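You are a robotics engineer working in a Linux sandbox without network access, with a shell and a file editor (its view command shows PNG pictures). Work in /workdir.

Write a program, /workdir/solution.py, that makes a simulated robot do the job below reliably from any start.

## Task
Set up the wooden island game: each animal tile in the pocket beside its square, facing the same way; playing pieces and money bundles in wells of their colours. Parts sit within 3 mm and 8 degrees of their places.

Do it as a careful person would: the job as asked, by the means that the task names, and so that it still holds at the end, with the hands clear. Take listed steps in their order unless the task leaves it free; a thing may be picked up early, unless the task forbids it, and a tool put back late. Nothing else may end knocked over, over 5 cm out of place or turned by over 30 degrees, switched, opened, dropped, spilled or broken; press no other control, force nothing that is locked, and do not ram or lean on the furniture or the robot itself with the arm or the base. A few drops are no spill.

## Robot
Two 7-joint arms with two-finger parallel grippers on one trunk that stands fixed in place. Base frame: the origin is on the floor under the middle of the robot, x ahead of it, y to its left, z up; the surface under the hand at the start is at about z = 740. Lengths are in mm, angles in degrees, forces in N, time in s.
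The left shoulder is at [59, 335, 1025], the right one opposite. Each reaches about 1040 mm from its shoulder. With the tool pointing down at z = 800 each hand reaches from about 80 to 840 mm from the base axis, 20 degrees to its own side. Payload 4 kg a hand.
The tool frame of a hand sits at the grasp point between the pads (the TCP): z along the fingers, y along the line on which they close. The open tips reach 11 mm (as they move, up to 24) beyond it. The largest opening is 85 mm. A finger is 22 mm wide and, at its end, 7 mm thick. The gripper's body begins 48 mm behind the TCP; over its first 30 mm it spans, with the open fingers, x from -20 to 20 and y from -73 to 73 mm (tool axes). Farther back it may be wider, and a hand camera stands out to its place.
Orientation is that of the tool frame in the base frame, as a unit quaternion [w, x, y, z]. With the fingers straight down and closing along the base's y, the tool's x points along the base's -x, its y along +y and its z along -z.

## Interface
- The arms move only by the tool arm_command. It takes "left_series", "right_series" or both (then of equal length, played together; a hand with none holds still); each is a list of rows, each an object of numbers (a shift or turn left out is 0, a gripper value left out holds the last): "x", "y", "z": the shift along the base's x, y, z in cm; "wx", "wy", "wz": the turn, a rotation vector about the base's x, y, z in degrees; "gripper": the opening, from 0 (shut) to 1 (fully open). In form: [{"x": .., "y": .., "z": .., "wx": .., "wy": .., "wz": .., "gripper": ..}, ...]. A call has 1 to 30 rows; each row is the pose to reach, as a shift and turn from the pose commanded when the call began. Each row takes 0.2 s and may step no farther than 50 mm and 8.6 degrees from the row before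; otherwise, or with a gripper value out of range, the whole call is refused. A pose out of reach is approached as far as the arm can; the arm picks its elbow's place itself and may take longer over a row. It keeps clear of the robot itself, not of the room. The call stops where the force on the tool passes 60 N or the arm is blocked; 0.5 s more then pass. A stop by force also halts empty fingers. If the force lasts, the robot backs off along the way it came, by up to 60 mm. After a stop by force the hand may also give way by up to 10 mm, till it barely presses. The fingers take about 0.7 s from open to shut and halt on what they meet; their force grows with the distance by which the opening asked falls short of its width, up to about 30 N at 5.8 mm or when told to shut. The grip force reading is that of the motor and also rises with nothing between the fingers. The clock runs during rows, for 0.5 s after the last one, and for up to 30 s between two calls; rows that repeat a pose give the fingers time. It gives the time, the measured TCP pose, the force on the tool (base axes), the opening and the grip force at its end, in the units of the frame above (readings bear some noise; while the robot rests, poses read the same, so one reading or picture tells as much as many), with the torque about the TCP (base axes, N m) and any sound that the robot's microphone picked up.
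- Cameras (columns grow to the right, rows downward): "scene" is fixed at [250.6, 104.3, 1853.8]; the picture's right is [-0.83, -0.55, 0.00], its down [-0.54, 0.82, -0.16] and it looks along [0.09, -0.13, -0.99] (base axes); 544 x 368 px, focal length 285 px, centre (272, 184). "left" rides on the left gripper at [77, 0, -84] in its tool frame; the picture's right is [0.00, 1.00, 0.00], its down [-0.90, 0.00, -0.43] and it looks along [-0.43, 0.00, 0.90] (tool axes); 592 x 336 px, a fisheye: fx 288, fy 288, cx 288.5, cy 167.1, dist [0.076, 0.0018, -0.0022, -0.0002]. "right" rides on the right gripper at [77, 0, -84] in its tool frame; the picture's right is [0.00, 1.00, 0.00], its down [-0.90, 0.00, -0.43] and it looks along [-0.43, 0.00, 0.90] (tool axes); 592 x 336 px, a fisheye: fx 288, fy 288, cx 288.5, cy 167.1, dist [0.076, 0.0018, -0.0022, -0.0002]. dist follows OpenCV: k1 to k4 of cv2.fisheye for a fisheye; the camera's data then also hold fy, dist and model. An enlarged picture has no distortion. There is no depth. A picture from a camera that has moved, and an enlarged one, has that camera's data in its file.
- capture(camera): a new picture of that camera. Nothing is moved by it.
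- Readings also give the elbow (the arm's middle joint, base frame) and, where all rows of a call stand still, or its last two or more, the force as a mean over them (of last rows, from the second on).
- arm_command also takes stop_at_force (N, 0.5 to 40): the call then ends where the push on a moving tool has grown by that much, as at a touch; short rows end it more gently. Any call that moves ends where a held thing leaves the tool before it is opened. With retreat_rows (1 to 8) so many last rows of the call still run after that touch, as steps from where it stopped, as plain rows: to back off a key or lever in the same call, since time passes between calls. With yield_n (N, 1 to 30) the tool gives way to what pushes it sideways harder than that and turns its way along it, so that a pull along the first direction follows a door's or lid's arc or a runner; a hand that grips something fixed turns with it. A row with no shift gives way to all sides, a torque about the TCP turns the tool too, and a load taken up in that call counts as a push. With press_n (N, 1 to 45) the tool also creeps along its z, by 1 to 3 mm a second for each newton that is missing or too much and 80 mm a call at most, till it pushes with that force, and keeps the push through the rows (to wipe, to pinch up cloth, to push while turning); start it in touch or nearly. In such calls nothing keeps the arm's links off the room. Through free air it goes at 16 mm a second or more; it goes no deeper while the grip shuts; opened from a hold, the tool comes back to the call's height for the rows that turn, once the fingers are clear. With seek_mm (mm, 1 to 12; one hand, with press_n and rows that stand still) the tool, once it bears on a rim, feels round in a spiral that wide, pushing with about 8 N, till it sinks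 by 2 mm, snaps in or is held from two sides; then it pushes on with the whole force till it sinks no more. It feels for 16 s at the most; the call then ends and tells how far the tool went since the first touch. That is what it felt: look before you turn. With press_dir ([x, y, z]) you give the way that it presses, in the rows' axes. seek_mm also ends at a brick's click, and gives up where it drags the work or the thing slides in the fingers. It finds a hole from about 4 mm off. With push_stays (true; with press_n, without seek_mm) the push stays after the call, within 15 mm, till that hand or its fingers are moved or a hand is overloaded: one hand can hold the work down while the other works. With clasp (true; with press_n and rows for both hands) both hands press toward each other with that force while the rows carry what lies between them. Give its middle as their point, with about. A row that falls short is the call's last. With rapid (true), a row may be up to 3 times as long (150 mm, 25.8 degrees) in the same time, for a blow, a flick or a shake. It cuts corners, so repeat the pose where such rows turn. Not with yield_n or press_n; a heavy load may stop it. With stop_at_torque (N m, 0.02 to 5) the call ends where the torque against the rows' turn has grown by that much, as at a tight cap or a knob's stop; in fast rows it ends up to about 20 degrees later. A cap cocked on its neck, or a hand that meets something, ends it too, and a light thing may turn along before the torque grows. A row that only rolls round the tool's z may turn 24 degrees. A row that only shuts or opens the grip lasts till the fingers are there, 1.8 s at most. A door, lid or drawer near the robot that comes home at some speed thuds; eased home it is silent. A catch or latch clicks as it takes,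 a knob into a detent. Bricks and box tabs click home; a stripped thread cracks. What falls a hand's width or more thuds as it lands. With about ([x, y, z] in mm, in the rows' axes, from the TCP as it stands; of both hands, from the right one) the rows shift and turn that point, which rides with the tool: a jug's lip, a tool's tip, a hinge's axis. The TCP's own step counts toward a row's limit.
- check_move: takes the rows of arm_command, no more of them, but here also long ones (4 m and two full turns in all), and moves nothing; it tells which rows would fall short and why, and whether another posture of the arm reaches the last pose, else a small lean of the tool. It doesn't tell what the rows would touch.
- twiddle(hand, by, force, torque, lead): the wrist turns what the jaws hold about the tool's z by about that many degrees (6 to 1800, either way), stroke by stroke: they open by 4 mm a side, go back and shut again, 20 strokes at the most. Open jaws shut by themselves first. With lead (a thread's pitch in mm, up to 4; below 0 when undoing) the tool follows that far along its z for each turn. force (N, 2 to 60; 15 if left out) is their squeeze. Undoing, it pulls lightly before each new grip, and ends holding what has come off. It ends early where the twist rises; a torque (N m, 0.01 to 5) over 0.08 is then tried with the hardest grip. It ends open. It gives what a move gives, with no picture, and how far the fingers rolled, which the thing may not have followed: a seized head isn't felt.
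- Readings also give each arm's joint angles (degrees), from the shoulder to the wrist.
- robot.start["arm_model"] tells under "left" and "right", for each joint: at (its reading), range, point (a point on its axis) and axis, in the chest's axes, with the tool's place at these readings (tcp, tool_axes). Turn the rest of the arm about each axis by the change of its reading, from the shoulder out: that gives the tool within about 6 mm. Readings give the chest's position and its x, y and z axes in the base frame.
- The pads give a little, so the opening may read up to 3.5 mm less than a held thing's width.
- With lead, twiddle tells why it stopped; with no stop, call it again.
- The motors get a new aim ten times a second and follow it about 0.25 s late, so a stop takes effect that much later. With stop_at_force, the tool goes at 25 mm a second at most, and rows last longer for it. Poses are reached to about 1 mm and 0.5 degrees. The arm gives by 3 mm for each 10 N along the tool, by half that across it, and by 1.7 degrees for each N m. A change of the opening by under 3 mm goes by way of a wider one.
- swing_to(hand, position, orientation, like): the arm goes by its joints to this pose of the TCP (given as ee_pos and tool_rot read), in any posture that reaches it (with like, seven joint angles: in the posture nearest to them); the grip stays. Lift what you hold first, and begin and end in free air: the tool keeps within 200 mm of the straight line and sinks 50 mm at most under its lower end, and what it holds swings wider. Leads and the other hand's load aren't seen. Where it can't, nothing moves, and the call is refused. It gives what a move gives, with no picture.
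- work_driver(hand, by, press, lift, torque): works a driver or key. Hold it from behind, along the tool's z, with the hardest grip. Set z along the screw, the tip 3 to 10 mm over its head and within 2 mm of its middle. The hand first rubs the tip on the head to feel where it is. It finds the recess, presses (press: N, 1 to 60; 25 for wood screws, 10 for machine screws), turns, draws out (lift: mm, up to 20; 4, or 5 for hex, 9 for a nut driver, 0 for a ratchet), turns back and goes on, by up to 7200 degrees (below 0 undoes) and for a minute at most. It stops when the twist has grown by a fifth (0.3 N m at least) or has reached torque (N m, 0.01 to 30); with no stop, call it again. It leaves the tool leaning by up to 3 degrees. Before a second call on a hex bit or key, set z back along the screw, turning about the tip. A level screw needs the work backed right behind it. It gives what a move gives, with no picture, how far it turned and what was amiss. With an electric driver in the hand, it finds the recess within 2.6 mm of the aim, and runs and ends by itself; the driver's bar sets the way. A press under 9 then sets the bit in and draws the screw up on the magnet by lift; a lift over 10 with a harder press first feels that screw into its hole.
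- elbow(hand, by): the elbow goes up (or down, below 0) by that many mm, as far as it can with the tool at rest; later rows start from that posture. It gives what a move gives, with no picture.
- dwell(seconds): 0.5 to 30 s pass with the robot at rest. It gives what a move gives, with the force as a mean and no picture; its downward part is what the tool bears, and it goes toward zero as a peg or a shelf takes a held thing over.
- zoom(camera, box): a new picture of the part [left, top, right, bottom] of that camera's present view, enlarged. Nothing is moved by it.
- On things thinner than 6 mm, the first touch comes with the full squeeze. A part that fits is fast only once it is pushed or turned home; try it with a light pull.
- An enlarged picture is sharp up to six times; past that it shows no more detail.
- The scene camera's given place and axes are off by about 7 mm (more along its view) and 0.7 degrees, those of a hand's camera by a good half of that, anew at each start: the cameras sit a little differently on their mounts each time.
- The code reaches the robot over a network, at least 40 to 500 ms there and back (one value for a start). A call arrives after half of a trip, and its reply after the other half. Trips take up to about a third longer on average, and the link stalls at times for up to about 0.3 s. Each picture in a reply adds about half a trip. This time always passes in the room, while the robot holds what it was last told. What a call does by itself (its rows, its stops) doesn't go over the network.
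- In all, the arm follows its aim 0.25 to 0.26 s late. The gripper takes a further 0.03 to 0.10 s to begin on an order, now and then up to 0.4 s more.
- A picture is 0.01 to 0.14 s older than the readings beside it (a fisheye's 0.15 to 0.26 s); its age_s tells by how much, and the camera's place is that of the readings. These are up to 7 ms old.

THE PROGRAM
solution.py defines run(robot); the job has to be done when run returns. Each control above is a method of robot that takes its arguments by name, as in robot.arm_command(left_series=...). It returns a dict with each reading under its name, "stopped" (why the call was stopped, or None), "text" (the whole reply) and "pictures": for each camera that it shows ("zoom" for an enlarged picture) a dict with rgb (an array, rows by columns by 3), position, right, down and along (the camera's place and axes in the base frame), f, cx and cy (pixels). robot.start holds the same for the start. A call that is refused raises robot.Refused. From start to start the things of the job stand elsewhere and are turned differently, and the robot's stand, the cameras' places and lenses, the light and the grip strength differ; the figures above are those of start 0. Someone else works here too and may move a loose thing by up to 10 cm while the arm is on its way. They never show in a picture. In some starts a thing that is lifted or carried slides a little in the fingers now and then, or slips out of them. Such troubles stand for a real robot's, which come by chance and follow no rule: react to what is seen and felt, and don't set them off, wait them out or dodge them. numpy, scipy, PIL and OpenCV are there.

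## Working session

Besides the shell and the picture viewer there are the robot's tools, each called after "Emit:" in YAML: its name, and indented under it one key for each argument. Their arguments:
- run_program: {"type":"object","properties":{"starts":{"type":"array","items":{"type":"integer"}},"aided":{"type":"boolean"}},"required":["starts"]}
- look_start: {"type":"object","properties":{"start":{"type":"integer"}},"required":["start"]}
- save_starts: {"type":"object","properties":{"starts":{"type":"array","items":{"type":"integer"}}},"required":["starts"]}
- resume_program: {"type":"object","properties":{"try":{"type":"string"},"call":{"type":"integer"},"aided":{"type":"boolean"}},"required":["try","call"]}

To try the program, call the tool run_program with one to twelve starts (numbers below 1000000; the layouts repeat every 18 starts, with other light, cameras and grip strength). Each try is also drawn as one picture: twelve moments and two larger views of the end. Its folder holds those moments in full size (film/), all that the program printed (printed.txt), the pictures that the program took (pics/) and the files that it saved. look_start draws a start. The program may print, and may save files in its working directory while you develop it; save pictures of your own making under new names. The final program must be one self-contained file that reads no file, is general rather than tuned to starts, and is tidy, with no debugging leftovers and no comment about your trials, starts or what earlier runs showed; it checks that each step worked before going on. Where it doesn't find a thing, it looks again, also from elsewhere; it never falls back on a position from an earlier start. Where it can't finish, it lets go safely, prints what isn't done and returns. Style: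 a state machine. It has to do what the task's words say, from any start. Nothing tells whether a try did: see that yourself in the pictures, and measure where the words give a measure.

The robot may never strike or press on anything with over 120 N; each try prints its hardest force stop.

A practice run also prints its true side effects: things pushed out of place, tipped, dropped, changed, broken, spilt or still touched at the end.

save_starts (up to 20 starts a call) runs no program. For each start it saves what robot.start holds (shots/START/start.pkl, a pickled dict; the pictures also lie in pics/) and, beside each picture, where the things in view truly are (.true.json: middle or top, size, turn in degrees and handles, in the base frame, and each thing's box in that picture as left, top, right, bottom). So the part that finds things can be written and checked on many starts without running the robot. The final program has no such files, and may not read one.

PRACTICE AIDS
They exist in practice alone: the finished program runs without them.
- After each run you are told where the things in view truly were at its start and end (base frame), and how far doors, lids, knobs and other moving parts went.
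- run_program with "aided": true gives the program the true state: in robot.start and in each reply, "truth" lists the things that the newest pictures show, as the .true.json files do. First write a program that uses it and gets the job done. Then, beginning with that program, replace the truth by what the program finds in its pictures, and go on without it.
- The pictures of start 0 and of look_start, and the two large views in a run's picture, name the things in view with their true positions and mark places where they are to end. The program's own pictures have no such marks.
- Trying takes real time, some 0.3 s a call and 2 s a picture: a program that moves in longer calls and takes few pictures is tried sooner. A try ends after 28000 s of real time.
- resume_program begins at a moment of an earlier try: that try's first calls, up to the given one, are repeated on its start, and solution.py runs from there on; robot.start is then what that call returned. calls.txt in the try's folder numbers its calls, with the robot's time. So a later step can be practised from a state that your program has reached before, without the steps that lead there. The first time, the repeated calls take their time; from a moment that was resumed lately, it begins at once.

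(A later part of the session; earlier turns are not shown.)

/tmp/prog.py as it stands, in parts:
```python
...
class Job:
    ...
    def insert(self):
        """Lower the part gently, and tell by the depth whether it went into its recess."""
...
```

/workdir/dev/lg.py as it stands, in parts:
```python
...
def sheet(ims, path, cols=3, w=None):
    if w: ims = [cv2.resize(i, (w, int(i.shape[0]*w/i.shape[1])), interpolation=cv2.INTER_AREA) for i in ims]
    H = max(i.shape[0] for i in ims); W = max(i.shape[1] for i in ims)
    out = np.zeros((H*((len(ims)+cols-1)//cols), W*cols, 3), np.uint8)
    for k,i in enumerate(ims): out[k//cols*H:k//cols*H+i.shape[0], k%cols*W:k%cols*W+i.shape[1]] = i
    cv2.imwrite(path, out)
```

```bash
cd /workdir; cat src/d_arm.py; cat dev/drops.py
```

```text
# ---------------------------------------------------------------------------------- the arms

SHOULDER, UPPER_ARM, FOREARM, HAND = (59.0, 335.0, 0.0), 420.8, 314.4, 309.5
CAMERA_AT, CAMERA_PITCH = (77.0, 0.0, -84.0), 25.5
FULL_GAP = 85.0
SQUEEZE = 9.0  # how much less than a part's width the fingers are told to open
LET_GO = 3.0  # how far each finger opens to let a part go


def hand_pose(heading, pitch=0.0):
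    """Fingers down, the camera on the side of the heading; pitch leans the fingers toward that side."""
    return turn(z=heading) @ turn(y=-pitch) @ turn(x=180)


def heading_of(pose):
    return bearing(pose[:3, 1]) + 90.0


def between(start, end, share, spin=None):
    """The pose on the straight way; spin is the turn about the vertical, else the shortest is taken."""
    spin = wrap(heading_of(end) - heading_of(start)) if spin is None else spin
    rest = untwist(inverse(start) @ turn(z=-spin) @ end)[3:]
    pose = turn(z=share * spin) @ start @ turn(*share * rest)
    pose[:3, 3] = start[:3, 3] + share * (end[:3, 3] - start[:3, 3])
    return pose


def steps(start, end, length=45.0, spin=None):
    """The straight way as poses that are near enough to each other for rows."""
    turning = sum(np.linalg.norm(untwist(inverse(between(start, end, share, spin))
                                         @ between(start, end, share + 0.25, spin))[3:]) for share in (0, 0.25, 0.5, 0.75))
    count = int(max(np.linalg.norm(end[:3, 3] - start[:3, 3]) / length, turning / 8.0)) + 1
    return [between(start, end, (index + 1) / count, spin) for index in range(count)]


class Arm:
    """One arm with its gripper and camera."""

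    def __init__(self, robot, side):
        self.robot, self.side = robot, side
        self.mirror = np.array([1.0, 1.0 if side == "right" else -1.0, 1.0])
        self.shoulder = robot.start["chest position"] + SHOULDER * self.mirror * [1, -1, 1]
        self.lens = robot.start["pictures"][side]
        self.errors = Errors(np.eye(4), np.eye(4), np.ones(3))
        self.read(robot.start)
        self.aim = self.pose

    def read(self, reply):
        value = lambda name: np.array(reply[f"{self.side}_{name}"], float)
        pose = shift(*value("ee_pos"))
        pose[:3, :3] = Rotation.from_quat(np.roll(value("tool_rot"), -1)).as_matrix()
        self.pose = self.errors.base @ pose
        self.gap, self.force, self.joints = float(value("finger_gap")), value("force"), value("joint angles")
        self.stopped, self.text = reply["stopped"], reply["text"]

    def allow_for(self, errors):
        self.errors, self.pose, self.aim = errors, errors.base @ self.pose, errors.base @ self.aim

    def as_read(self, pose):
        """The pose as the robot would read it."""
        return inverse(self.errors.base) @ pose

    def posture(self, pose):
        """Elbow-up joint angles for a pose and how awkward they are; out of reach, that is infinite."""
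        axes = self.mirror[:, None] * pose[:3, :3] * self.mirror
        wrist = self.mirror * (pose[:3, 3] - HAND * pose[:3, 2] - self.shoulder)
        span, from_other_shoulder = np.linalg.norm(wrist), flat_distance(wrist, (0, 2 * SHOULDER[1]))
        if not 262 < span < 724 or from_other_shoulder < 136:
            return None, np.inf
        ahead = wrist / span
        side = unit(np.array([-ahead[1], ahead[0], 0.0]))
        swivel = np.radians(np.arange(-24.0, 37.0, 6.0))[:, None]
        lean = np.arccos((UPPER_ARM ** 2 + span ** 2 - FOREARM ** 2) / (2 * UPPER_ARM * span))
        out = np.cos(swivel) * np.cross(ahead, side) - np.sin(swivel) * side
        upper = np.cos(lean) * ahead + np.sin(lean) * out
        fore = (wrist - UPPER_ARM * upper) / FOREARM
        hinge = np.cos(swivel) * side + np.sin(swivel) * np.cross(ahead, side)
        dot = lambda a, b: np.sum(a * b, -1)
        angle = lambda a, b, axis: np.degrees(np.arctan2(dot(np.cross(a, b), axis), dot(a, b)))
        first, last = unit(np.cross(UP, upper)), unit(np.cross(fore, axes[:, 2]))
        first, last = (axis * np.where(dot(axis, hinge) < 0, -1, 1)[:, None] for axis in (first, last))
        joints = np.column_stack([angle([0, 1, 0], first, UP), angle(UP, upper, first), angle(hinge, first, upper),
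                                  angle(upper, fore, hinge), angle(last, hinge, fore), angle(fore, axes[:, 2], last),
                                  angle(-axes[:, 1], last, axes[:, 2])])
        over = lambda values, easy: np.maximum(values - easy, 0.0)
        strain = (over(np.abs(joints[:, 2] + 20), 2) / 70 + over(np.abs(joints[:, 6]), 110) / 20
                  + over(np.abs(joints[:, 5]), 100) / 6 + over(-np.abs(joints[:, 5]), -20) / 8
                  + over(np.abs(joints[:, 4]), 50) / 20 + over(span, 690) / 15 + over(-span, -300) / 20
                  + over(-from_other_shoulder, -170) / 20)
        strain[(np.abs(joints) > [120, 120, 100, 143, 100, 112, 160]).any(1)] = np.inf
        return joints[np.argmin(strain)], float(strain.min())

    def spin(self, start, end):
        """The turn about the vertical from pose to pose that keeps the wrist within its range."""
        short = wrap(heading_of(end) - heading_of(start))
        for spin in (short, short - 360 * np.sign(short)):
            rolls = [self.posture(between(start, end, share, spin))[0] for share in np.linspace(0, 1, 7)]
            if all(joints is not None for joints in rolls) and np.abs(np.diff([joints[6] for joints in rolls])).max() < 150:
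                return spin
        return None

    def rows(self, poses, gap=None):
        rows, start, turned = [], self.as_read(self.aim), np.zeros(3)
        for pose in map(self.as_read, poses):
            short = untwist(pose @ inverse(start))[3:]
            turned = min(short, short - 360 * unit(short), key=lambda vector: np.linalg.norm(vector - turned))
            values = np.r_[(pose[:3, 3] - start[:3, 3]) / 10, turned]
            rows.append(dict(zip(("x", "y", "z", "wx", "wy", "wz"), values.round(4).tolist())))
            if gap is not None:
                rows[-1]["gripper"] = float(np.clip(gap / FULL_GAP, 0, 1))
        return {f"{self.side}_series": rows}

    def follow(self, poses, gap=None, **options):
        """Go through the poses; tells whether that was done without a stop."""
        for first in range(0, len(poses), 30):
            chunk = poses[first:first + 30]
            try:
                self.read(self.robot.arm_command(**self.rows(chunk, gap), **options))
            except self.robot.Refused:
                return False
            arrived = not self.stopped and np.abs(untwist(inverse(chunk[-1]) @ self.pose)).max() < 8
            self.aim = chunk[-1] if arrived else self.pose
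            if not arrived:
                return False
        return True

    def can_follow(self, poses):
        return "fall short" not in self.robot.check_move(**self.rows(poses[::-1][::len(poses) // 30 + 1][::-1]))["text"]

    def allowing(self, pose):
        """The aim for a pose near by, allowing for how far the tool now stands off its aim."""
        return shift(*(self.aim[:3, 3] - self.pose[:3, 3])) @ pose

    def set_gap(self, gap):
        self.follow([self.aim], gap)

    def move(self, pose, gap=None, length=45.0, rest=0, **options):
        return self.follow(steps(self.aim, pose, length) + [pose] * rest, gap, **options)

    def swing(self, pose, keep_posture=False):
        """Go to a pose by the joints, through free air; tells whether it got there."""
        joints, strain = (self.joints, 0.0) if keep_posture else self.posture(pose)
        if strain == np.inf:
            return False
        goal = self.as_read(pose)
        try:
            self.read(self.robot.swing_to(hand=self.side, position=goal[:3, 3].tolist(), like=joints.tolist(),
                                          orientation=np.roll(Rotation.from_matrix(goal[:3, :3]).as_quat(), 1).tolist()))
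        except self.robot.Refused:
            return False
        arrived = not self.stopped and np.abs(untwist(inverse(pose) @ self.pose)).max() < 5
        self.aim = pose if arrived else self.pose
        return arrived

    def above(self, pose, z):
        """The pose raised to at least z, and drawn in as far as the arm's reach needs."""
        pose = raised(pose, max(0.0, z - pose[2, 3]))
        wrist = pose[:3, 3] - HAND * pose[:3, 2] - self.shoulder
        excess = np.hypot(*wrist[:2]) - np.sqrt(max(712 ** 2 - wrist[2] ** 2, 0.0))
        return shift(*-max(excess, 0.0) * unit(wrist[:2])) @ pose

    def hovers_over(self, tool):
        """Whether the hand can go straight down to this pose."""
        return (flat_distance(tool[:3, 3], self.aim[:3, 3]) < 45 and self.aim[2, 3] - tool[2, 3] < 130
                and angle_between(tool[:3, 0], self.aim[:3, 0]) < 35)

    def viewpoints(self, point, distance, headings, pitches):
        """The reachable poses that aim the camera at a point, in the order of the choices given."""
        poses = [shift(*point) @ hand_pose(heading, pitch) @ turn(y=-CAMERA_PITCH) @ shift(z=-distance)
                 @ turn(y=CAMERA_PITCH) @ inverse(shift(*CAMERA_AT)) for pitch in pitches for heading in headings]
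        costs = [self.posture(pose)[1] + 0.25 * rank for rank, pose in enumerate(poses)]
        return [poses[index] for index in np.argsort(costs) if costs[index] < np.inf]

    def look(self, point=None, radius=0.0):
        """A picture of what lies within radius of a point, or of the whole table below."""
        self.read(self.robot.dwell(seconds=0.5))
        box = np.array([120.0, 0.0, 456.0, 220.0])
        if point is not None:
            x, y, z = apply(inverse(self.pose @ shift(*CAMERA_AT) @ turn(y=-CAMERA_PITCH)), point)
            middle = [self.lens["cx"], self.lens["cy"]] + self.lens["f"] * np.arctan2([y, -x], z)
            half = np.clip(self.lens["f"] * np.arctan2(radius, np.hypot(x, z)), 50, 168)
            middle = np.clip(middle, half, np.array(self.lens["rgb"].shape[1::-1]) - half)
            box = np.r_[middle - half, middle + half]
        picture = self.robot.zoom(camera=self.side, box=np.int32(box.round()).tolist())["pictures"]["zoom"]
        return View(picture, self.as_read(self.pose), self.gap, self.errors)


# ======== development stress test: let parts fall on the way
_CAP = 2800
_seen, _rnd = set(), []
_carry0 = Job.carry
def _carry(self):
    if not _rnd: _rnd.append(np.random.default_rng(int(self.robot.start['pictures']['left']['rgb'].sum()) + 1))
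    arm, first = self.arm, self.name not in _seen
    _seen.add(self.name)
    if first and _rnd[0].random() < dict(tile=0.17, piece=0.6, bundle=0.4)[kind_of(self.name)]:
        way = self.way_to(arm, raised(self.move.goal @ inverse(self.held), 20), 14)
        top = way and [i for i, p in enumerate(way) if p[2, 3] > max(q[2, 3] for q in way) - 1]
        if way and len(top) > 3 and arm.can_follow(way):
            k = int(_rnd[0].choice(top[1:-1])); n = min(k + 5, top[-1] + 1)
            if n <= 30:
                rows = arm.rows(way[:n])
                for r in rows[arm.side + '_series'][k:]: r['gripper'] = min(1.0, (self.move.grip.width + 14) / 85)
                _p('DROP', self.name, _v((way[k] @ self.held)[:3, 3]))
                arm.read(self.robot.arm_command(**rows)); arm.aim = arm.pose if arm.stopped else way[n - 1]
                arm.move(raised(arm.aim, 30)); arm.set_gap(self.move.grip.width - SQUEEZE)
                return self.recover
    return _carry0(self)
_carry.__name__ = 'carry'
Job.carry = _carry
```

Emit:
run_program:
  starts: [1008,1009,1010,1011,1012,1013,1014,1015,1016,1017,1018,1019]
  aided: false

```text
start 1008: the program ran to its end; ended at 1136 s after 530 calls; force stops 0; side effects: none; picture: runs/016_start1008/film.png
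truly, at the start (base frame, mm): pink moth tile middle [483.0, 451.0, 746.0], turned -25.0 degrees; purple squid tile middle [475.0, -253.0, 755.0], turned -88.0 degrees; blue whale tile middle [315.0, 293.0, 755.0], turned -92.0 degrees; green turtle tile middle [395.0, -253.0, 755.0], turned -87.0 degrees; orange carp tile middle [382.0, 296.0, 755.0], turned -90.0 degrees; grey heron tile middle [315.0, -253.0, 755.0], turned -89.0 degrees; yellow fish tile middle [516.0, -328.0, 755.0], turned -178.0 degrees; teal starfish tile middle [326.0, 406.0, 755.0], turned 24.0 degrees; red beetle tile middle [459.0, -422.0, 746.0], turned -69.0 degrees; beige crab tile middle [475.0, 293.0, 755.0], turned -93.0 degrees; brown snail tile middle [404.0, 436.0, 746.0], turned 81.0 degrees; black hen tile middle [348.0, -428.0, 746.0], turned 23.0 degrees; red playing piece middle [703.0, -104.0, 760.0], turned 54.0 degrees; yellow playing piece middle [750.0, 255.0, 760.0], turned 97.0 degrees; green playing piece middle [725.0, -16.0, 760.0], turned -7.0 degrees; blue playing piece middle [592.0, 289.0, 769.0], turned 7.0 degrees
truly, at the end (base frame, mm): pink moth tile middle [338.0, 198.0, 758.0], turned -90.0 degrees; purple squid tile middle [338.0, 136.0, 758.0], turned -90.0 degrees; blue whale tile middle [339.0, 74.0, 758.0], turned -90.0 degrees; green turtle tile middle [338.0, 13.0, 758.0], turned -90.0 degrees; orange carp tile middle [338.0, -50.0, 758.0], turned -90.0 degrees; grey heron tile middle [463.0, -165.0, 758.0], turned 0.0 degrees; yellow fish tile middle [588.0, -158.0, 758.0], turned 90.0 degrees; teal starfish tile middle [588.0, -96.0, 758.0], turned 90.0 degrees; red beetle tile middle [588.0, -33.0, 758.0], turned 90.0 degrees; beige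 crab tile middle [588.0, 28.0, 758.0], turned 90.0 degrees; brown snail tile middle [589.0, 90.0, 758.0], turned 90.0 degrees; black hen tile middle [463.0, 206.0, 758.0], turned 180.0 degrees; red playing piece middle [378.0, -121.0, 772.0], turned 43.0 degrees; yellow playing piece middle [378.0, -165.0, 772.0], turned 98.0 degrees; green playing piece middle [334.0, -121.0, 772.0], turned -7.0 degrees; blue playing piece middle [335.0, -166.0, 772.0], turned 13.0 degrees

start 1009: the program ran to its end; ended at 1127 s after 529 calls; force stops 0; side effects: none; picture: runs/016_start1009/film.png
truly, at the start (base frame, mm): pink moth tile middle [530.0, 474.0, 753.0], turned -142.0 degrees; purple squid tile middle [525.0, -203.0, 755.0], turned -88.0 degrees; blue whale tile middle [365.0, 343.0, 755.0], turned -92.0 degrees; green turtle tile middle [445.0, -203.0, 755.0], turned -87.0 degrees; orange carp tile middle [447.0, 357.0, 755.0], turned 82.0 degrees; grey heron tile middle [365.0, -203.0, 755.0], turned -89.0 degrees; yellow fish tile middle [484.0, -391.0, 746.0], turned 169.0 degrees; teal starfish tile middle [365.0, 421.0, 755.0], turned -92.0 degrees; red beetle tile middle [445.0, -281.0, 755.0], turned -92.0 degrees; beige crab tile middle [525.0, 343.0, 755.0], turned -93.0 degrees; brown snail tile middle [445.0, 421.0, 755.0], turned -89.0 degrees; black hen tile middle [326.0, -340.0, 751.0], turned 53.0 degrees; red playing piece middle [776.0, 91.0, 760.0], turned -46.0 degrees; yellow playing piece middle [740.0, 290.0, 760.0], turned 32.0 degrees; green playing piece middle [419.0, -352.0, 760.0], turned -44.0 degrees; blue playing piece middle [769.0, 139.0, 760.0], turned -76.0 degrees
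truly, at the end (base frame, mm): pink moth tile middle [388.0, 247.0, 758.0], turned -90.0 degrees; purple squid tile middle [388.0, 186.0, 758.0], turned -90.0 degrees; blue whale tile middle [388.0, 124.0, 758.0], turned -90.0 degrees; green turtle tile middle [388.0, 62.0, 758.0], turned -90.0 degrees; orange carp tile middle [388.0, 1.0, 758.0], turned -90.0 degrees; grey heron tile middle [513.0, -115.0, 758.0], turned 0.0 degrees; yellow fish tile middle [638.0, -108.0, 758.0], turned 90.0 degrees; teal starfish tile middle [638.0, -46.0, 758.0], turned 90.0 degrees; red beetle tile middle [638.0, 16.0, 758.0], turned 90.0 degrees; beige crab tile middle [638.0, 78.0, 758.0], turned 90.0 degrees; brown snail tile middle [638.0, 140.0, 758.0], turned 90.0 degrees; black hen tile middle [513.0, 255.0, 758.0], turned 180.0 degrees; red playing piece middle [428.0, -71.0, 772.0], turned -45.0 degrees; yellow playing piece middle [428.0, -115.0, 772.0], turned 32.0 degrees; green playing piece middle [384.0, -71.0, 772.0], turned -44.0 degrees; blue playing piece middle [384.0, -115.0, 772.0], turned -76.0 degrees

start 1010: the program ran to its end; ended at 1027 s after 562 calls; force stops 0; side effects: none; picture: runs/016_start1010/film.png
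truly, at the start (base frame, mm): pink moth tile middle [475.0, 271.0, 755.0], turned -94.0 degrees; purple squid tile middle [475.0, -353.0, 755.0], turned -88.0 degrees; blue whale tile middle [287.0, 205.0, 755.0], turned 101.0 degrees; green turtle tile middle [395.0, -353.0, 755.0], turned -87.0 degrees; orange carp tile middle [395.0, 193.0, 755.0], turned -90.0 degrees; grey heron tile middle [315.0, -353.0, 755.0], turned -89.0 degrees; yellow fish tile middle [475.0, -431.0, 755.0], turned -86.0 degrees; teal starfish tile middle [279.0, 321.0, 753.0], turned 141.0 degrees; red beetle tile middle [415.0, -504.0, 746.0], turned -177.0 degrees; beige crab tile middle [475.0, 193.0, 755.0], turned -93.0 degrees; brown snail tile middle [395.0, 271.0, 755.0], turned -89.0 degrees; black hen tile middle [270.0, -447.0, 754.0], turned 152.0 degrees; red playing piece middle [666.0, -237.0, 760.0], turned -7.0 degrees; yellow playing piece middle [668.0, -9.0, 760.0], turned 174.0 degrees; green playing piece middle [706.0, -258.0, 760.0], turned 9.0 degrees; blue playing piece middle [714.0, -31.0, 760.0], turned 137.0 degrees
truly, at the end (base frame, mm): pink moth tile middle [338.0, 98.0, 758.0], turned -90.0 degrees; purple squid tile middle [338.0, 36.0, 758.0], turned -90.0 degrees; blue whale tile middle [338.0, -26.0, 758.0], turned -90.0 degrees; green turtle tile middle [339.0, -88.0, 758.0], turned -90.0 degrees; orange carp tile middle [338.0, -150.0, 758.0], turned -90.0 degrees; grey heron tile middle [463.0, -264.0, 758.0], turned 0.0 degrees; yellow fish tile middle [588.0, -258.0, 758.0], turned 90.0 degrees; teal starfish tile middle [588.0, -197.0, 758.0], turned 90.0 degrees; red beetle tile middle [588.0, -134.0, 758.0], turned 90.0 degrees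; beige crab tile middle [588.0, -73.0, 758.0], turned 90.0 degrees; brown snail tile middle [588.0, -10.0, 758.0], turned 90.0 degrees; black hen tile middle [463.0, 105.0, 758.0], turned -180.0 degrees; red playing piece middle [378.0, -221.0, 772.0], turned -8.0 degrees; yellow playing piece middle [378.0, -264.0, 772.0], turned 173.0 degrees; green playing piece middle [335.0, -220.0, 772.0], turned 10.0 degrees; blue playing piece middle [334.0, -265.0, 772.0], turned 137.0 degrees

start 1011: the program ran to its end; ended at 977 s after 534 calls; force stops 0; side effects: none; picture: runs/016_start1011/film.png
truly, at the start (base frame, mm): pink moth tile middle [426.0, 495.0, 746.0], turned -150.0 degrees; purple squid tile middle [425.0, -203.0, 755.0], turned -88.0 degrees; blue whale tile middle [265.0, 343.0, 755.0], turned -92.0 degrees; green turtle tile middle [345.0, -203.0, 755.0], turned -87.0 degrees; orange carp tile middle [345.0, 343.0, 755.0], turned -90.0 degrees; grey heron tile middle [237.0, -197.0, 755.0], turned -157.0 degrees; yellow fish tile middle [437.0, -383.0, 746.0], turned 164.0 degrees; teal starfish tile middle [241.0, 407.0, 755.0], turned -98.0 degrees; red beetle tile middle [362.0, -404.0, 746.0], turned 167.0 degrees; beige crab tile middle [425.0, 343.0, 755.0], turned -93.0 degrees; brown snail tile middle [347.0, 481.0, 752.0], turned 8.0 degrees; black hen tile middle [275.0, -372.0, 746.0], turned -102.0 degrees; red playing piece middle [643.0, -64.0, 760.0], turned 116.0 degrees; yellow playing piece middle [680.0, 50.0, 760.0], turned 126.0 degrees; green playing piece middle [622.0, -121.0, 760.0], turned 122.0 degrees; blue playing piece middle [605.0, 69.0, 760.0], turned 130.0 degrees
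truly, at the end (base frame, mm): pink moth tile middle [288.0, 248.0, 758.0], turned -90.0 degrees; purple squid tile middle [289.0, 186.0, 758.0], turned -90.0 degrees; blue whale tile middle [288.0, 124.0, 758.0], turned -90.0 degrees; green turtle tile middle [288.0, 62.0, 758.0], turned -90.0 degrees; orange carp tile middle [288.0, 0.0, 758.0], turned -90.0 degrees; grey heron tile middle [413.0, -115.0, 758.0], turned 0.0 degrees; yellow fish tile middle [538.0, -108.0, 758.0], turned 90.0 degrees; teal starfish tile middle [538.0, -47.0, 758.0], turned 90.0 degrees; red beetle tile middle [538.0, 15.0, 758.0], turned 90.0 degrees; beige crab tile middle [538.0, 78.0, 758.0], turned 90.0 degrees; brown snail tile middle [538.0, 140.0, 758.0], turned 90.0 degrees; black hen tile middle [413.0, 255.0, 758.0], turned 180.0 degrees; red playing piece middle [329.0, -71.0, 772.0], turned 116.0 degrees; yellow playing piece middle [327.0, -116.0, 772.0], turned 98.0 degrees; green playing piece middle [284.0, -71.0, 772.0], turned 124.0 degrees; blue playing piece middle [284.0, -116.0, 772.0], turned 104.0 degrees

start 1012: the program ran to its end; ended at 1078 s after 519 calls; force stops 0; side effects: none; picture: runs/016_start1012/film.png
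truly, at the start (base frame, mm): pink moth tile middle [475.0, 354.0, 755.0], turned 87.0 degrees; purple squid tile middle [510.0, -314.0, 755.0], turned 141.0 degrees; blue whale tile middle [315.0, 243.0, 755.0], turned -92.0 degrees; green turtle tile middle [395.0, -303.0, 755.0], turned -87.0 degrees; orange carp tile middle [415.0, 246.0, 755.0], turned 28.0 degrees; grey heron tile middle [259.0, -260.0, 751.0], turned -176.0 degrees; yellow fish tile middle [474.0, -394.0, 755.0], turned -49.0 degrees; teal starfish tile middle [303.0, 337.0, 755.0], turned 180.0 degrees; red beetle tile middle [379.0, -439.0, 751.0], turned 82.0 degrees; beige crab tile middle [535.0, 253.0, 755.0], turned -84.0 degrees; brown snail tile middle [395.0, 321.0, 755.0], turned -89.0 degrees; black hen tile middle [314.0, -426.0, 754.0], turned 178.0 degrees; red playing piece middle [653.0, -35.0, 760.0], turned -16.0 degrees; yellow playing piece middle [443.0, 454.0, 760.0], turned 102.0 degrees; green playing piece middle [678.0, -227.0, 760.0], turned -172.0 degrees; blue playing piece middle [651.0, 185.0, 760.0], turned 109.0 degrees
truly, at the end (base frame, mm): pink moth tile middle [338.0, 148.0, 758.0], turned -90.0 degrees; purple squid tile middle [338.0, 87.0, 758.0], turned -90.0 degrees; blue whale tile middle [338.0, 24.0, 758.0], turned -90.0 degrees; green turtle tile middle [338.0, -38.0, 758.0], turned -90.0 degrees; orange carp tile middle [338.0, -100.0, 758.0], turned -90.0 degrees; grey heron tile middle [463.0, -215.0, 758.0], turned 0.0 degrees; yellow fish tile middle [589.0, -208.0, 758.0], turned 90.0 degrees; teal starfish tile middle [588.0, -146.0, 758.0], turned 90.0 degrees; red beetle tile middle [588.0, -84.0, 758.0], turned 90.0 degrees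; beige crab tile middle [588.0, -22.0, 758.0], turned 90.0 degrees; brown snail tile middle [588.0, 40.0, 758.0], turned 90.0 degrees; black hen tile middle [463.0, 155.0, 758.0], turned -180.0 degrees; red playing piece middle [378.0, -171.0, 772.0], turned 15.0 degrees; yellow playing piece middle [378.0, -215.0, 772.0], turned 104.0 degrees; green playing piece middle [334.0, -172.0, 772.0], turned -171.0 degrees; blue playing piece middle [334.0, -216.0, 772.0], turned 79.0 degrees

start 1013: the program ran to its end; ended at 1019 s after 526 calls; force stops 0; side effects: none; picture: runs/016_start1013/film.png
truly, at the start (base frame, mm): pink moth tile middle [425.0, 321.0, 755.0], turned -94.0 degrees; purple squid tile middle [404.0, -361.0, 755.0], turned -83.0 degrees; blue whale tile middle [250.0, 228.0, 755.0], turned -94.0 degrees; green turtle tile middle [330.0, -357.0, 755.0], turned 88.0 degrees; orange carp tile middle [345.0, 243.0, 755.0], turned -90.0 degrees; grey heron tile middle [265.0, -303.0, 755.0], turned -89.0 degrees; yellow fish tile middle [495.0, -381.0, 755.0], turned -1.0 degrees; teal starfish tile middle [278.0, 317.0, 755.0], turned 85.0 degrees; red beetle tile middle [394.0, -479.0, 746.0], turned 108.0 degrees; beige crab tile middle [425.0, 243.0, 755.0], turned -93.0 degrees; brown snail tile middle [424.0, 424.0, 746.0], turned -41.0 degrees; black hen tile middle [237.0, -431.0, 753.0], turned 27.0 degrees; red playing piece middle [607.0, -199.0, 760.0], turned 93.0 degrees; yellow playing piece middle [610.0, 137.0, 760.0], turned -5.0 degrees; green playing piece middle [699.0, -153.0, 760.0], turned -45.0 degrees; blue playing piece middle [601.0, 86.0, 760.0], turned -112.0 degrees
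truly, at the end (base frame, mm): pink moth tile middle [288.0, 148.0, 758.0], turned -90.0 degrees; purple squid tile middle [288.0, 86.0, 758.0], turned -90.0 degrees; blue whale tile middle [288.0, 25.0, 758.0], turned -90.0 degrees; green turtle tile middle [288.0, -38.0, 758.0], turned -90.0 degrees; orange carp tile middle [288.0, -100.0, 758.0], turned -90.0 degrees; grey heron tile middle [413.0, -215.0, 758.0], turned 0.0 degrees; yellow fish tile middle [538.0, -208.0, 758.0], turned 90.0 degrees; teal starfish tile middle [538.0, -146.0, 758.0], turned 90.0 degrees; red beetle tile middle [538.0, -84.0, 758.0], turned 90.0 degrees; beige crab tile middle [537.0, -22.0, 758.0], turned 90.0 degrees; brown snail tile middle [538.0, 40.0, 758.0], turned 90.0 degrees; black hen tile middle [413.0, 155.0, 758.0], turned -180.0 degrees; red playing piece middle [328.0, -171.0, 772.0], turned 93.0 degrees; yellow playing piece middle [328.0, -215.0, 772.0], turned -6.0 degrees; green playing piece middle [284.0, -171.0, 772.0], turned -45.0 degrees; blue playing piece middle [284.0, -216.0, 772.0], turned -81.0 degrees

start 1014: the program ran to its end; ended at 1043 s after 530 calls; force stops 0; side effects: none; picture: runs/016_start1014/film.png
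truly, at the start (base frame, mm): pink moth tile middle [474.0, 309.0, 755.0], turned 16.0 degrees; purple squid tile middle [572.0, -301.0, 755.0], turned -141.0 degrees; blue whale tile middle [365.0, 243.0, 755.0], turned -92.0 degrees; green turtle tile middle [404.0, -293.0, 755.0], turned -8.0 degrees; orange carp tile middle [456.0, 236.0, 755.0], turned -173.0 degrees; grey heron tile middle [334.0, -295.0, 755.0], turned -67.0 degrees; yellow fish tile middle [492.0, -468.0, 746.0], turned 99.0 degrees; teal starfish tile middle [365.0, 321.0, 755.0], turned -92.0 degrees; red beetle tile middle [445.0, -381.0, 755.0], turned -92.0 degrees; beige crab tile middle [566.0, 251.0, 755.0], turned 135.0 degrees; brown snail tile middle [362.0, 418.0, 746.0], turned -170.0 degrees; black hen tile middle [341.0, -442.0, 752.0], turned -147.0 degrees; red playing piece middle [740.0, -305.0, 760.0], turned -73.0 degrees; yellow playing piece middle [540.0, 313.0, 769.0], turned -119.0 degrees; green playing piece middle [547.0, -472.0, 748.0], turned 4.0 degrees; blue playing piece middle [743.0, 174.0, 760.0], turned -40.0 degrees
truly, at the end (base frame, mm): pink moth tile middle [388.0, 148.0, 758.0], turned -90.0 degrees; purple squid tile middle [388.0, 86.0, 758.0], turned -90.0 degrees; blue whale tile middle [388.0, 24.0, 758.0], turned -90.0 degrees; green turtle tile middle [388.0, -38.0, 758.0], turned -90.0 degrees; orange carp tile middle [388.0, -100.0, 758.0], turned -90.0 degrees; grey heron tile middle [514.0, -215.0, 758.0], turned 0.0 degrees; yellow fish tile middle [638.0, -209.0, 758.0], turned 90.0 degrees; teal starfish tile middle [638.0, -146.0, 758.0], turned 90.0 degrees; red beetle tile middle [639.0, -84.0, 758.0], turned 90.0 degrees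; beige crab tile middle [638.0, -22.0, 758.0], turned 90.0 degrees; brown snail tile middle [638.0, 40.0, 758.0], turned 90.0 degrees; black hen tile middle [513.0, 155.0, 758.0], turned -180.0 degrees; red playing piece middle [427.0, -172.0, 772.0], turned -75.0 degrees; yellow playing piece middle [428.0, -216.0, 772.0], turned -119.0 degrees; green playing piece middle [385.0, -171.0, 772.0], turned 45.0 degrees; blue playing piece middle [384.0, -215.0, 772.0], turned -41.0 degrees

start 1015: the program ran to its end; ended at 929 s after 511 calls; force stops 0; side effects: none; picture: runs/016_start1015/film.png
truly, at the start (base frame, mm): pink moth tile middle [357.0, 389.0, 755.0], turned 179.0 degrees; purple squid tile middle [459.0, -293.0, 755.0], turned -153.0 degrees; blue whale tile middle [224.0, 354.0, 755.0], turned 156.0 degrees; green turtle tile middle [365.0, -255.0, 755.0], turned -20.0 degrees; orange carp tile middle [337.0, 284.0, 755.0], turned 1.0 degrees; grey heron tile middle [265.0, -253.0, 755.0], turned -89.0 degrees; yellow fish tile middle [416.0, -416.0, 746.0], turned 81.0 degrees; teal starfish tile middle [227.0, 446.0, 746.0], turned -7.0 degrees; red beetle tile middle [304.0, -456.0, 746.0], turned -176.0 degrees; beige crab tile middle [435.0, 314.0, 755.0], turned 96.0 degrees; brown snail tile middle [395.0, 507.0, 746.0], turned -164.0 degrees; black hen tile middle [276.0, -324.0, 755.0], turned -58.0 degrees; red playing piece middle [558.0, -334.0, 769.0], turned 153.0 degrees; yellow playing piece middle [644.0, 149.0, 760.0], turned -48.0 degrees; green playing piece middle [521.0, -313.0, 769.0], turned 163.0 degrees; blue playing piece middle [302.0, 459.0, 760.0], turned -103.0 degrees
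truly, at the end (base frame, mm): pink moth tile middle [289.0, 197.0, 758.0], turned -90.0 degrees; purple squid tile middle [288.0, 136.0, 758.0], turned -90.0 degrees; blue whale tile middle [288.0, 74.0, 758.0], turned -90.0 degrees; green turtle tile middle [288.0, 12.0, 758.0], turned -90.0 degrees; orange carp tile middle [288.0, -50.0, 758.0], turned -90.0 degrees; grey heron tile middle [413.0, -165.0, 758.0], turned 0.0 degrees; yellow fish tile middle [538.0, -158.0, 758.0], turned 90.0 degrees; teal starfish tile middle [538.0, -96.0, 758.0], turned 90.0 degrees; red beetle tile middle [537.0, -34.0, 758.0], turned 90.0 degrees; beige crab tile middle [538.0, 28.0, 758.0], turned 90.0 degrees; brown snail tile middle [537.0, 89.0, 758.0], turned 90.0 degrees; black hen tile middle [412.0, 204.0, 758.0], turned 180.0 degrees; red playing piece middle [327.0, -121.0, 772.0], turned -176.0 degrees; yellow playing piece middle [328.0, -165.0, 772.0], turned -47.0 degrees; green playing piece middle [283.0, -120.0, 772.0], turned 165.0 degrees; blue playing piece middle [284.0, -166.0, 772.0], turned -134.0 degrees

start 1016: the program ran to its end; ended at 1156 s after 552 calls; force stops 0; side effects: none; picture: runs/016_start1016/film.png
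truly, at the start (base frame, mm): pink moth tile middle [409.0, 570.0, 746.0], turned -81.0 degrees; purple squid tile middle [478.0, -168.0, 755.0], turned -147.0 degrees; blue whale tile middle [247.0, 389.0, 755.0], turned 2.0 degrees; green turtle tile middle [345.0, -153.0, 755.0], turned -87.0 degrees; orange carp tile middle [345.0, 393.0, 755.0], turned -90.0 degrees; grey heron tile middle [265.0, -153.0, 755.0], turned -89.0 degrees; yellow fish tile middle [439.0, -360.0, 746.0], turned 115.0 degrees; teal starfish tile middle [229.0, 463.0, 755.0], turned 3.0 degrees; red beetle tile middle [293.0, -361.0, 746.0], turned 0.0 degrees; beige crab tile middle [425.0, 393.0, 755.0], turned -93.0 degrees; brown snail tile middle [296.0, 569.0, 746.0], turned -94.0 degrees; black hen tile middle [233.0, -232.0, 755.0], turned -56.0 degrees; red playing piece middle [582.0, -132.0, 769.0], turned 180.0 degrees; yellow playing piece middle [631.0, 388.0, 748.0], turned -89.0 degrees; green playing piece middle [454.0, -262.0, 769.0], turned -81.0 degrees; blue playing piece middle [684.0, 469.0, 760.0], turned 60.0 degrees
truly, at the end (base frame, mm): pink moth tile middle [288.0, 298.0, 758.0], turned -90.0 degrees; purple squid tile middle [289.0, 236.0, 758.0], turned -90.0 degrees; blue whale tile middle [288.0, 174.0, 758.0], turned -90.0 degrees; green turtle tile middle [288.0, 111.0, 758.0], turned -90.0 degrees; orange carp tile middle [288.0, 50.0, 758.0], turned -90.0 degrees; grey heron tile middle [412.0, -65.0, 758.0], turned 0.0 degrees; yellow fish tile middle [538.0, -58.0, 758.0], turned 90.0 degrees; teal starfish tile middle [538.0, 3.0, 758.0], turned 90.0 degrees; red beetle tile middle [538.0, 65.0, 758.0], turned 90.0 degrees; beige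 crab tile middle [539.0, 128.0, 758.0], turned 90.0 degrees; brown snail tile middle [538.0, 190.0, 758.0], turned 90.0 degrees; black hen tile middle [413.0, 305.0, 758.0], turned -180.0 degrees; red playing piece middle [328.0, -20.0, 772.0], turned 180.0 degrees; yellow playing piece middle [328.0, -65.0, 772.0], turned -75.0 degrees; green playing piece middle [284.0, -21.0, 772.0], turned -77.0 degrees; blue playing piece middle [284.0, -65.0, 772.0], turned 59.0 degrees

start 1017: the program ran to its end; ended at 1076 s after 494 calls; force stops 0; side effects: none; picture: runs/016_start1017/film.png
truly, at the start (base frame, mm): pink moth tile middle [564.0, 284.0, 755.0], turned -97.0 degrees; purple squid tile middle [475.0, -303.0, 755.0], turned -88.0 degrees; blue whale tile middle [274.0, 236.0, 754.0], turned -11.0 degrees; green turtle tile middle [413.0, -302.0, 755.0], turned -1.0 degrees; orange carp tile middle [395.0, 243.0, 755.0], turned -90.0 degrees; grey heron tile middle [315.0, -303.0, 755.0], turned -89.0 degrees; yellow fish tile middle [475.0, -381.0, 755.0], turned -86.0 degrees; teal starfish tile middle [299.0, 342.0, 755.0], turned -142.0 degrees; red beetle tile middle [395.0, -381.0, 755.0], turned -92.0 degrees; beige crab tile middle [475.0, 243.0, 755.0], turned -93.0 degrees; brown snail tile middle [411.0, 326.0, 755.0], turned 25.0 degrees; black hen tile middle [284.0, -401.0, 755.0], turned -149.0 degrees; red playing piece middle [388.0, -481.0, 760.0], turned -14.0 degrees; yellow playing piece middle [655.0, 107.0, 760.0], turned -32.0 degrees; green playing piece middle [484.0, -493.0, 760.0], turned 126.0 degrees; blue playing piece middle [461.0, 446.0, 760.0], turned -80.0 degrees
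truly, at the end (base frame, mm): pink moth tile middle [338.0, 148.0, 758.0], turned -90.0 degrees; purple squid tile middle [338.0, 86.0, 758.0], turned -90.0 degrees; blue whale tile middle [338.0, 24.0, 758.0], turned -90.0 degrees; green turtle tile middle [338.0, -38.0, 758.0], turned -90.0 degrees; orange carp tile middle [338.0, -100.0, 758.0], turned -90.0 degrees; grey heron tile middle [463.0, -215.0, 758.0], turned 0.0 degrees; yellow fish tile middle [588.0, -208.0, 758.0], turned 90.0 degrees; teal starfish tile middle [588.0, -146.0, 758.0], turned 90.0 degrees; red beetle tile middle [588.0, -84.0, 758.0], turned 90.0 degrees; beige crab tile middle [588.0, -22.0, 758.0], turned 90.0 degrees; brown snail tile middle [588.0, 40.0, 758.0], turned 90.0 degrees; black hen tile middle [463.0, 155.0, 758.0], turned -180.0 degrees; red playing piece middle [379.0, -171.0, 772.0], turned -15.0 degrees; yellow playing piece middle [379.0, -215.0, 772.0], turned -63.0 degrees; green playing piece middle [334.0, -171.0, 772.0], turned 127.0 degrees; blue playing piece middle [334.0, -215.0, 772.0], turned -79.0 degrees

start 1018: the program ran to its end; ended at 1057 s after 510 calls; force stops 0; side effects: none; picture: runs/016_start1018/film.png
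truly, at the start (base frame, mm): pink moth tile middle [422.0, 303.0, 755.0], turned -74.0 degrees; purple squid tile middle [425.0, -303.0, 755.0], turned -88.0 degrees; blue whale tile middle [251.0, 238.0, 755.0], turned -9.0 degrees; green turtle tile middle [345.0, -303.0, 755.0], turned -87.0 degrees; orange carp tile middle [345.0, 243.0, 755.0], turned -90.0 degrees; grey heron tile middle [265.0, -303.0, 755.0], turned -89.0 degrees; yellow fish tile middle [502.0, -321.0, 755.0], turned 63.0 degrees; teal starfish tile middle [231.0, 379.0, 752.0], turned -167.0 degrees; red beetle tile middle [345.0, -381.0, 755.0], turned -92.0 degrees; beige crab tile middle [425.0, 243.0, 755.0], turned -93.0 degrees; brown snail tile middle [408.0, 428.0, 746.0], turned -115.0 degrees; black hen tile middle [251.0, -491.0, 746.0], turned 131.0 degrees; red playing piece middle [653.0, -69.0, 760.0], turned -3.0 degrees; yellow playing piece middle [677.0, 284.0, 760.0], turned 104.0 degrees; green playing piece middle [581.0, -393.0, 769.0], turned 158.0 degrees; blue playing piece middle [634.0, 312.0, 760.0], turned -134.0 degrees
truly, at the end (base frame, mm): pink moth tile middle [288.0, 148.0, 758.0], turned -90.0 degrees; purple squid tile middle [288.0, 85.0, 758.0], turned -90.0 degrees; blue whale tile middle [288.0, 24.0, 758.0], turned -90.0 degrees; green turtle tile middle [288.0, -38.0, 758.0], turned -90.0 degrees; orange carp tile middle [289.0, -100.0, 758.0], turned -90.0 degrees; grey heron tile middle [413.0, -215.0, 758.0], turned 0.0 degrees; yellow fish tile middle [538.0, -208.0, 758.0], turned 90.0 degrees; teal starfish tile middle [538.0, -146.0, 758.0], turned 90.0 degrees; red beetle tile middle [538.0, -84.0, 758.0], turned 90.0 degrees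; beige crab tile middle [538.0, -22.0, 758.0], turned 90.0 degrees; brown snail tile middle [538.0, 40.0, 758.0], turned 90.0 degrees; black hen tile middle [413.0, 155.0, 758.0], turned -180.0 degrees; red playing piece middle [329.0, -172.0, 772.0], turned -3.0 degrees; yellow playing piece middle [328.0, -216.0, 772.0], turned 74.0 degrees; green playing piece middle [284.0, -171.0, 772.0], turned -171.0 degrees; blue playing piece middle [284.0, -215.0, 772.0], turned -134.0 degrees

start 1019: the program ran to its end; ended at 995 s after 545 calls; force stops 0; side effects: none; picture: runs/016_start1019/film.png
truly, at the start (base frame, mm): pink moth tile middle [448.0, 441.0, 746.0], turned -33.0 degrees; purple squid tile middle [525.0, -303.0, 755.0], turned -88.0 degrees; blue whale tile middle [342.0, 245.0, 755.0], turned 166.0 degrees; green turtle tile middle [445.0, -303.0, 755.0], turned -87.0 degrees; orange carp tile middle [445.0, 243.0, 755.0], turned -90.0 degrees; grey heron tile middle [365.0, -303.0, 755.0], turned -89.0 degrees; yellow fish tile middle [548.0, -458.0, 746.0], turned 177.0 degrees; teal starfish tile middle [369.0, 343.0, 755.0], turned -20.0 degrees; red beetle tile middle [399.0, -522.0, 746.0], turned -28.0 degrees; beige crab tile middle [525.0, 243.0, 755.0], turned -93.0 degrees; brown snail tile middle [466.0, 308.0, 755.0], turned -168.0 degrees; black hen tile middle [365.0, -381.0, 755.0], turned -93.0 degrees; red playing piece middle [579.0, -371.0, 769.0], turned -21.0 degrees; yellow playing piece middle [761.0, 207.0, 760.0], turned 18.0 degrees; green playing piece middle [762.0, -310.0, 760.0], turned 161.0 degrees; blue playing piece middle [748.0, 287.0, 760.0], turned 69.0 degrees
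truly, at the end (base frame, mm): pink moth tile middle [388.0, 148.0, 758.0], turned -90.0 degrees; purple squid tile middle [388.0, 86.0, 758.0], turned -90.0 degrees; blue whale tile middle [388.0, 24.0, 758.0], turned -90.0 degrees; green turtle tile middle [388.0, -38.0, 758.0], turned -90.0 degrees; orange carp tile middle [389.0, -100.0, 758.0], turned -90.0 degrees; grey heron tile middle [513.0, -215.0, 758.0], turned 0.0 degrees; yellow fish tile middle [638.0, -208.0, 758.0], turned 90.0 degrees; teal starfish tile middle [638.0, -147.0, 758.0], turned 90.0 degrees; red beetle tile middle [638.0, -84.0, 758.0], turned 90.0 degrees; beige crab tile middle [638.0, -23.0, 758.0], turned 90.0 degrees; brown snail tile middle [638.0, 40.0, 758.0], turned 90.0 degrees; black hen tile middle [513.0, 155.0, 758.0], turned 180.0 degrees; red playing piece middle [428.0, -170.0, 772.0], turned -21.0 degrees; yellow playing piece middle [428.0, -216.0, 772.0], turned 17.0 degrees; green playing piece middle [384.0, -171.0, 772.0], turned 162.0 degrees; blue playing piece middle [384.0, -215.0, 772.0], turned 44.0 degrees
```

```bash
cd /workdir; cp solution.py sol_016.py; for d in runs/016_*; do echo "$d: $(wc -c < $d/printed.txt) bytes printed; $(ls $d/pics | wc -l) files"; cat $d/printed.txt; done; ls runs/016_start1008 runs/016_start1008/film; ls runs/016_start1008/pics | tail -5; head -5 runs/016_start1008/calls.txt | cut -c1-250; cat dev/t3.py
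```

```text
runs/016_start1008: 0 bytes printed; 194 files
runs/016_start1009: 0 bytes printed; 192 files
runs/016_start1010: 0 bytes printed; 200 files
runs/016_start1011: 0 bytes printed; 194 files
runs/016_start1012: 0 bytes printed; 186 files
runs/016_start1013: 0 bytes printed; 192 files
runs/016_start1014: 0 bytes printed; 192 files
runs/016_start1015: 0 bytes printed; 186 files
runs/016_start1016: 0 bytes printed; 196 files
runs/016_start1017: 0 bytes printed; 180 files
runs/016_start1018: 0 bytes printed; 184 files
runs/016_start1019: 0 bytes printed; 200 files
runs/016_start1008:
calls.txt
film
film.png
pics
printed.txt
solution.py

runs/016_start1008/film:
00_0s.png
01_43s.png
02_68s.png
03_115s.png
04_202s.png
05_259s.png
06_362s.png
07_450s.png
08_631s.png
09_875s.png
10_973s.png
11_1136s.png
571_zoom.png
577_zoom.json
577_zoom.png
580_zoom.json
580_zoom.png
1 8.2 s swing_to
2 15.2 s swing_to
3 16.6 s dwell
4 16.9 s zoom
5 20.2 s swing_to
import sys; sys.path.insert(0,'/workdir/dev')
from lg import *
ims=[]
for run in sys.argv[1:]:
    L=Log('runs/'+run); T=L.table()
    best=max(range(len(L.recs)-14,len(L.recs)),key=lambda i:(len(L.recs[i]['done'])==20)*np.mean([L.view(i).shows(apply(T.seat(n),corners_of(n))) for n in names_of('bundle')]))
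    v=L.view(best)
    p=v.patch(T.board@shift(z=12),(130,250),(260,500),v.rgb)
    im=np.ascontiguousarray(np.uint8(np.clip(p*1.3,0,255))[...,::-1]); cv2.putText(im,run,(5,18),0,0.6,(255,255,255),2); ims.append(im)
sheet(ims,'pics/s1.png',3)
```

View /workdir/runs/016_start1008/film.png

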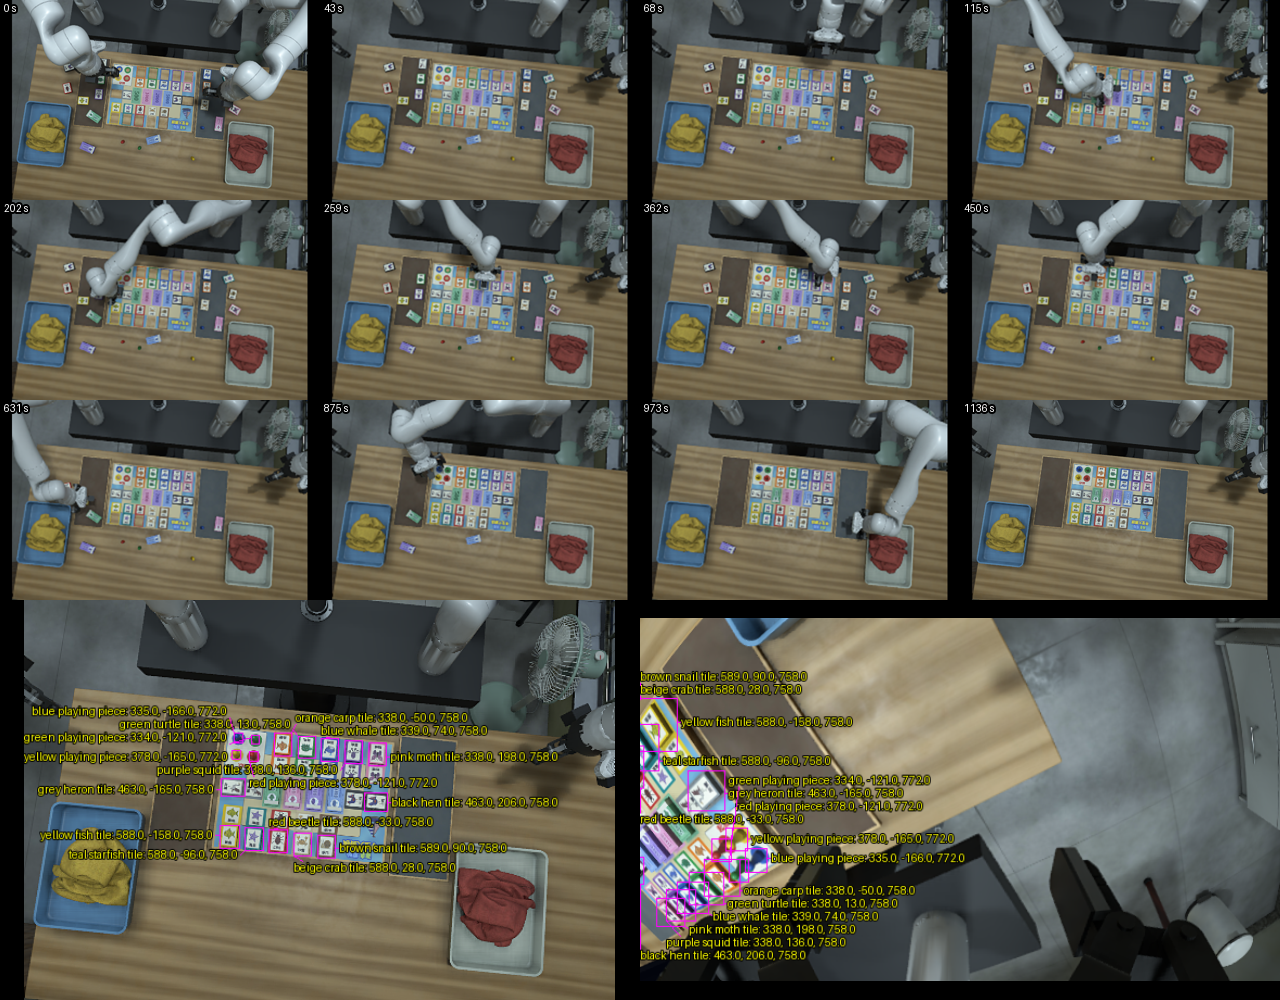

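```bash
cd /workdir; cat runs/016_start1008/pics/577_zoom.json | head -40; cat > dev/t4.py <<'E'
# bundle close-ups from the pictures of unaided runs: t4.py RUNPREFIX
import sys, glob, json; sys.path.insert(0,'/workdir/dev')
from lg import *
def load(f):
    j=json.load(open(f)); rgb=cv2.imread(f[:-5]+'.png')
    return j,rgb
def proj(j,pts):
    d=pts-np.array(j['position']); x,y,z=d@np.array(j['right']),d@np.array(j['down']),d@np.array(j['along'])
    return np.stack([j['cx']+j['f']*x/z-.5,j['cy']+j['f']*y/z-.5],-1)
boards={0:(463,20),1:(513,70),2:(463,-80),3:(413,70),4:(463,-30),5:(413,-30),6:(513,-30),7:(413,20),8:(413,120),9:(463,-30),10:(413,-30),11:(513,-30)}
boards.update(json.load(open('/workdir/dev/boards.json')) if os.path.exists('/workdir/dev/boards.json') else {})
boards={int(k):v for k,v in boards.items()}
ims=[]
for d in sorted(sum([glob.glob('/workdir/runs/'+a+'*') for a in sys.argv[1:]],[])):
    n=int(d.split('start')[-1]); bx,by=boards[n%18]
    fs=sorted(glob.glob(d+'/pics/*_zoom.json'),key=lambda f:int(os.path.basename(f).split('_')[0]))[-9:]
    row=[]
    cands=[(f,)+load(f) for f in fs]
    out=[]
    for y0 in (-54,54):
        gx,gy=np.meshgrid(np.arange(-55,55,.4),np.arange(-58,58,.4),indexing='ij')
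        pts=np.stack([bx+gx,by+y0+gy,np.full_like(gx,768)],-1)
        def merit(c):
            p=proj(c[1],pts[::20,::20]); h,w=c[2].shape[:2]
            ins=((p>0)&(p<[w,h*.8])).all(-1).mean()
            return ins-0.3*np.hypot(c[1]['position'][0]-bx,c[1]['position'][1]-by-y0)/300
        f,j,rgb=max(cands,key=merit); p=np.float32(proj(j,pts))
        out.append(cv2.convertScaleAbs(cv2.remap(rgb,p[...,0],p[...,1],cv2.INTER_LINEAR),alpha=1.25))
    im=np.ascontiguousarray(np.hstack(out)); cv2.putText(im,str(n),(5,20),0,0.7,(0,0,0),4); cv2.putText(im,str(n),(5,20),0,0.7,(255,255,255),2); ims.append(cv2.copyMakeBorder(im,3,3,3,3,0))
sheet(ims,'/workdir/pics/s1.png',3)
E
python3 dev/t4.py 016_
```

```text
{"position": [417.8, 136.6, 926.3], "right": [0.0061, -1.0, -0.0017], "down": [-0.9021, -0.0062, 0.4314], "along": [-0.4314, -0.0011, -0.9022], "f": 423.9, "cx": 294.7, "cy": 297.1, "age_s": 0.165}
```

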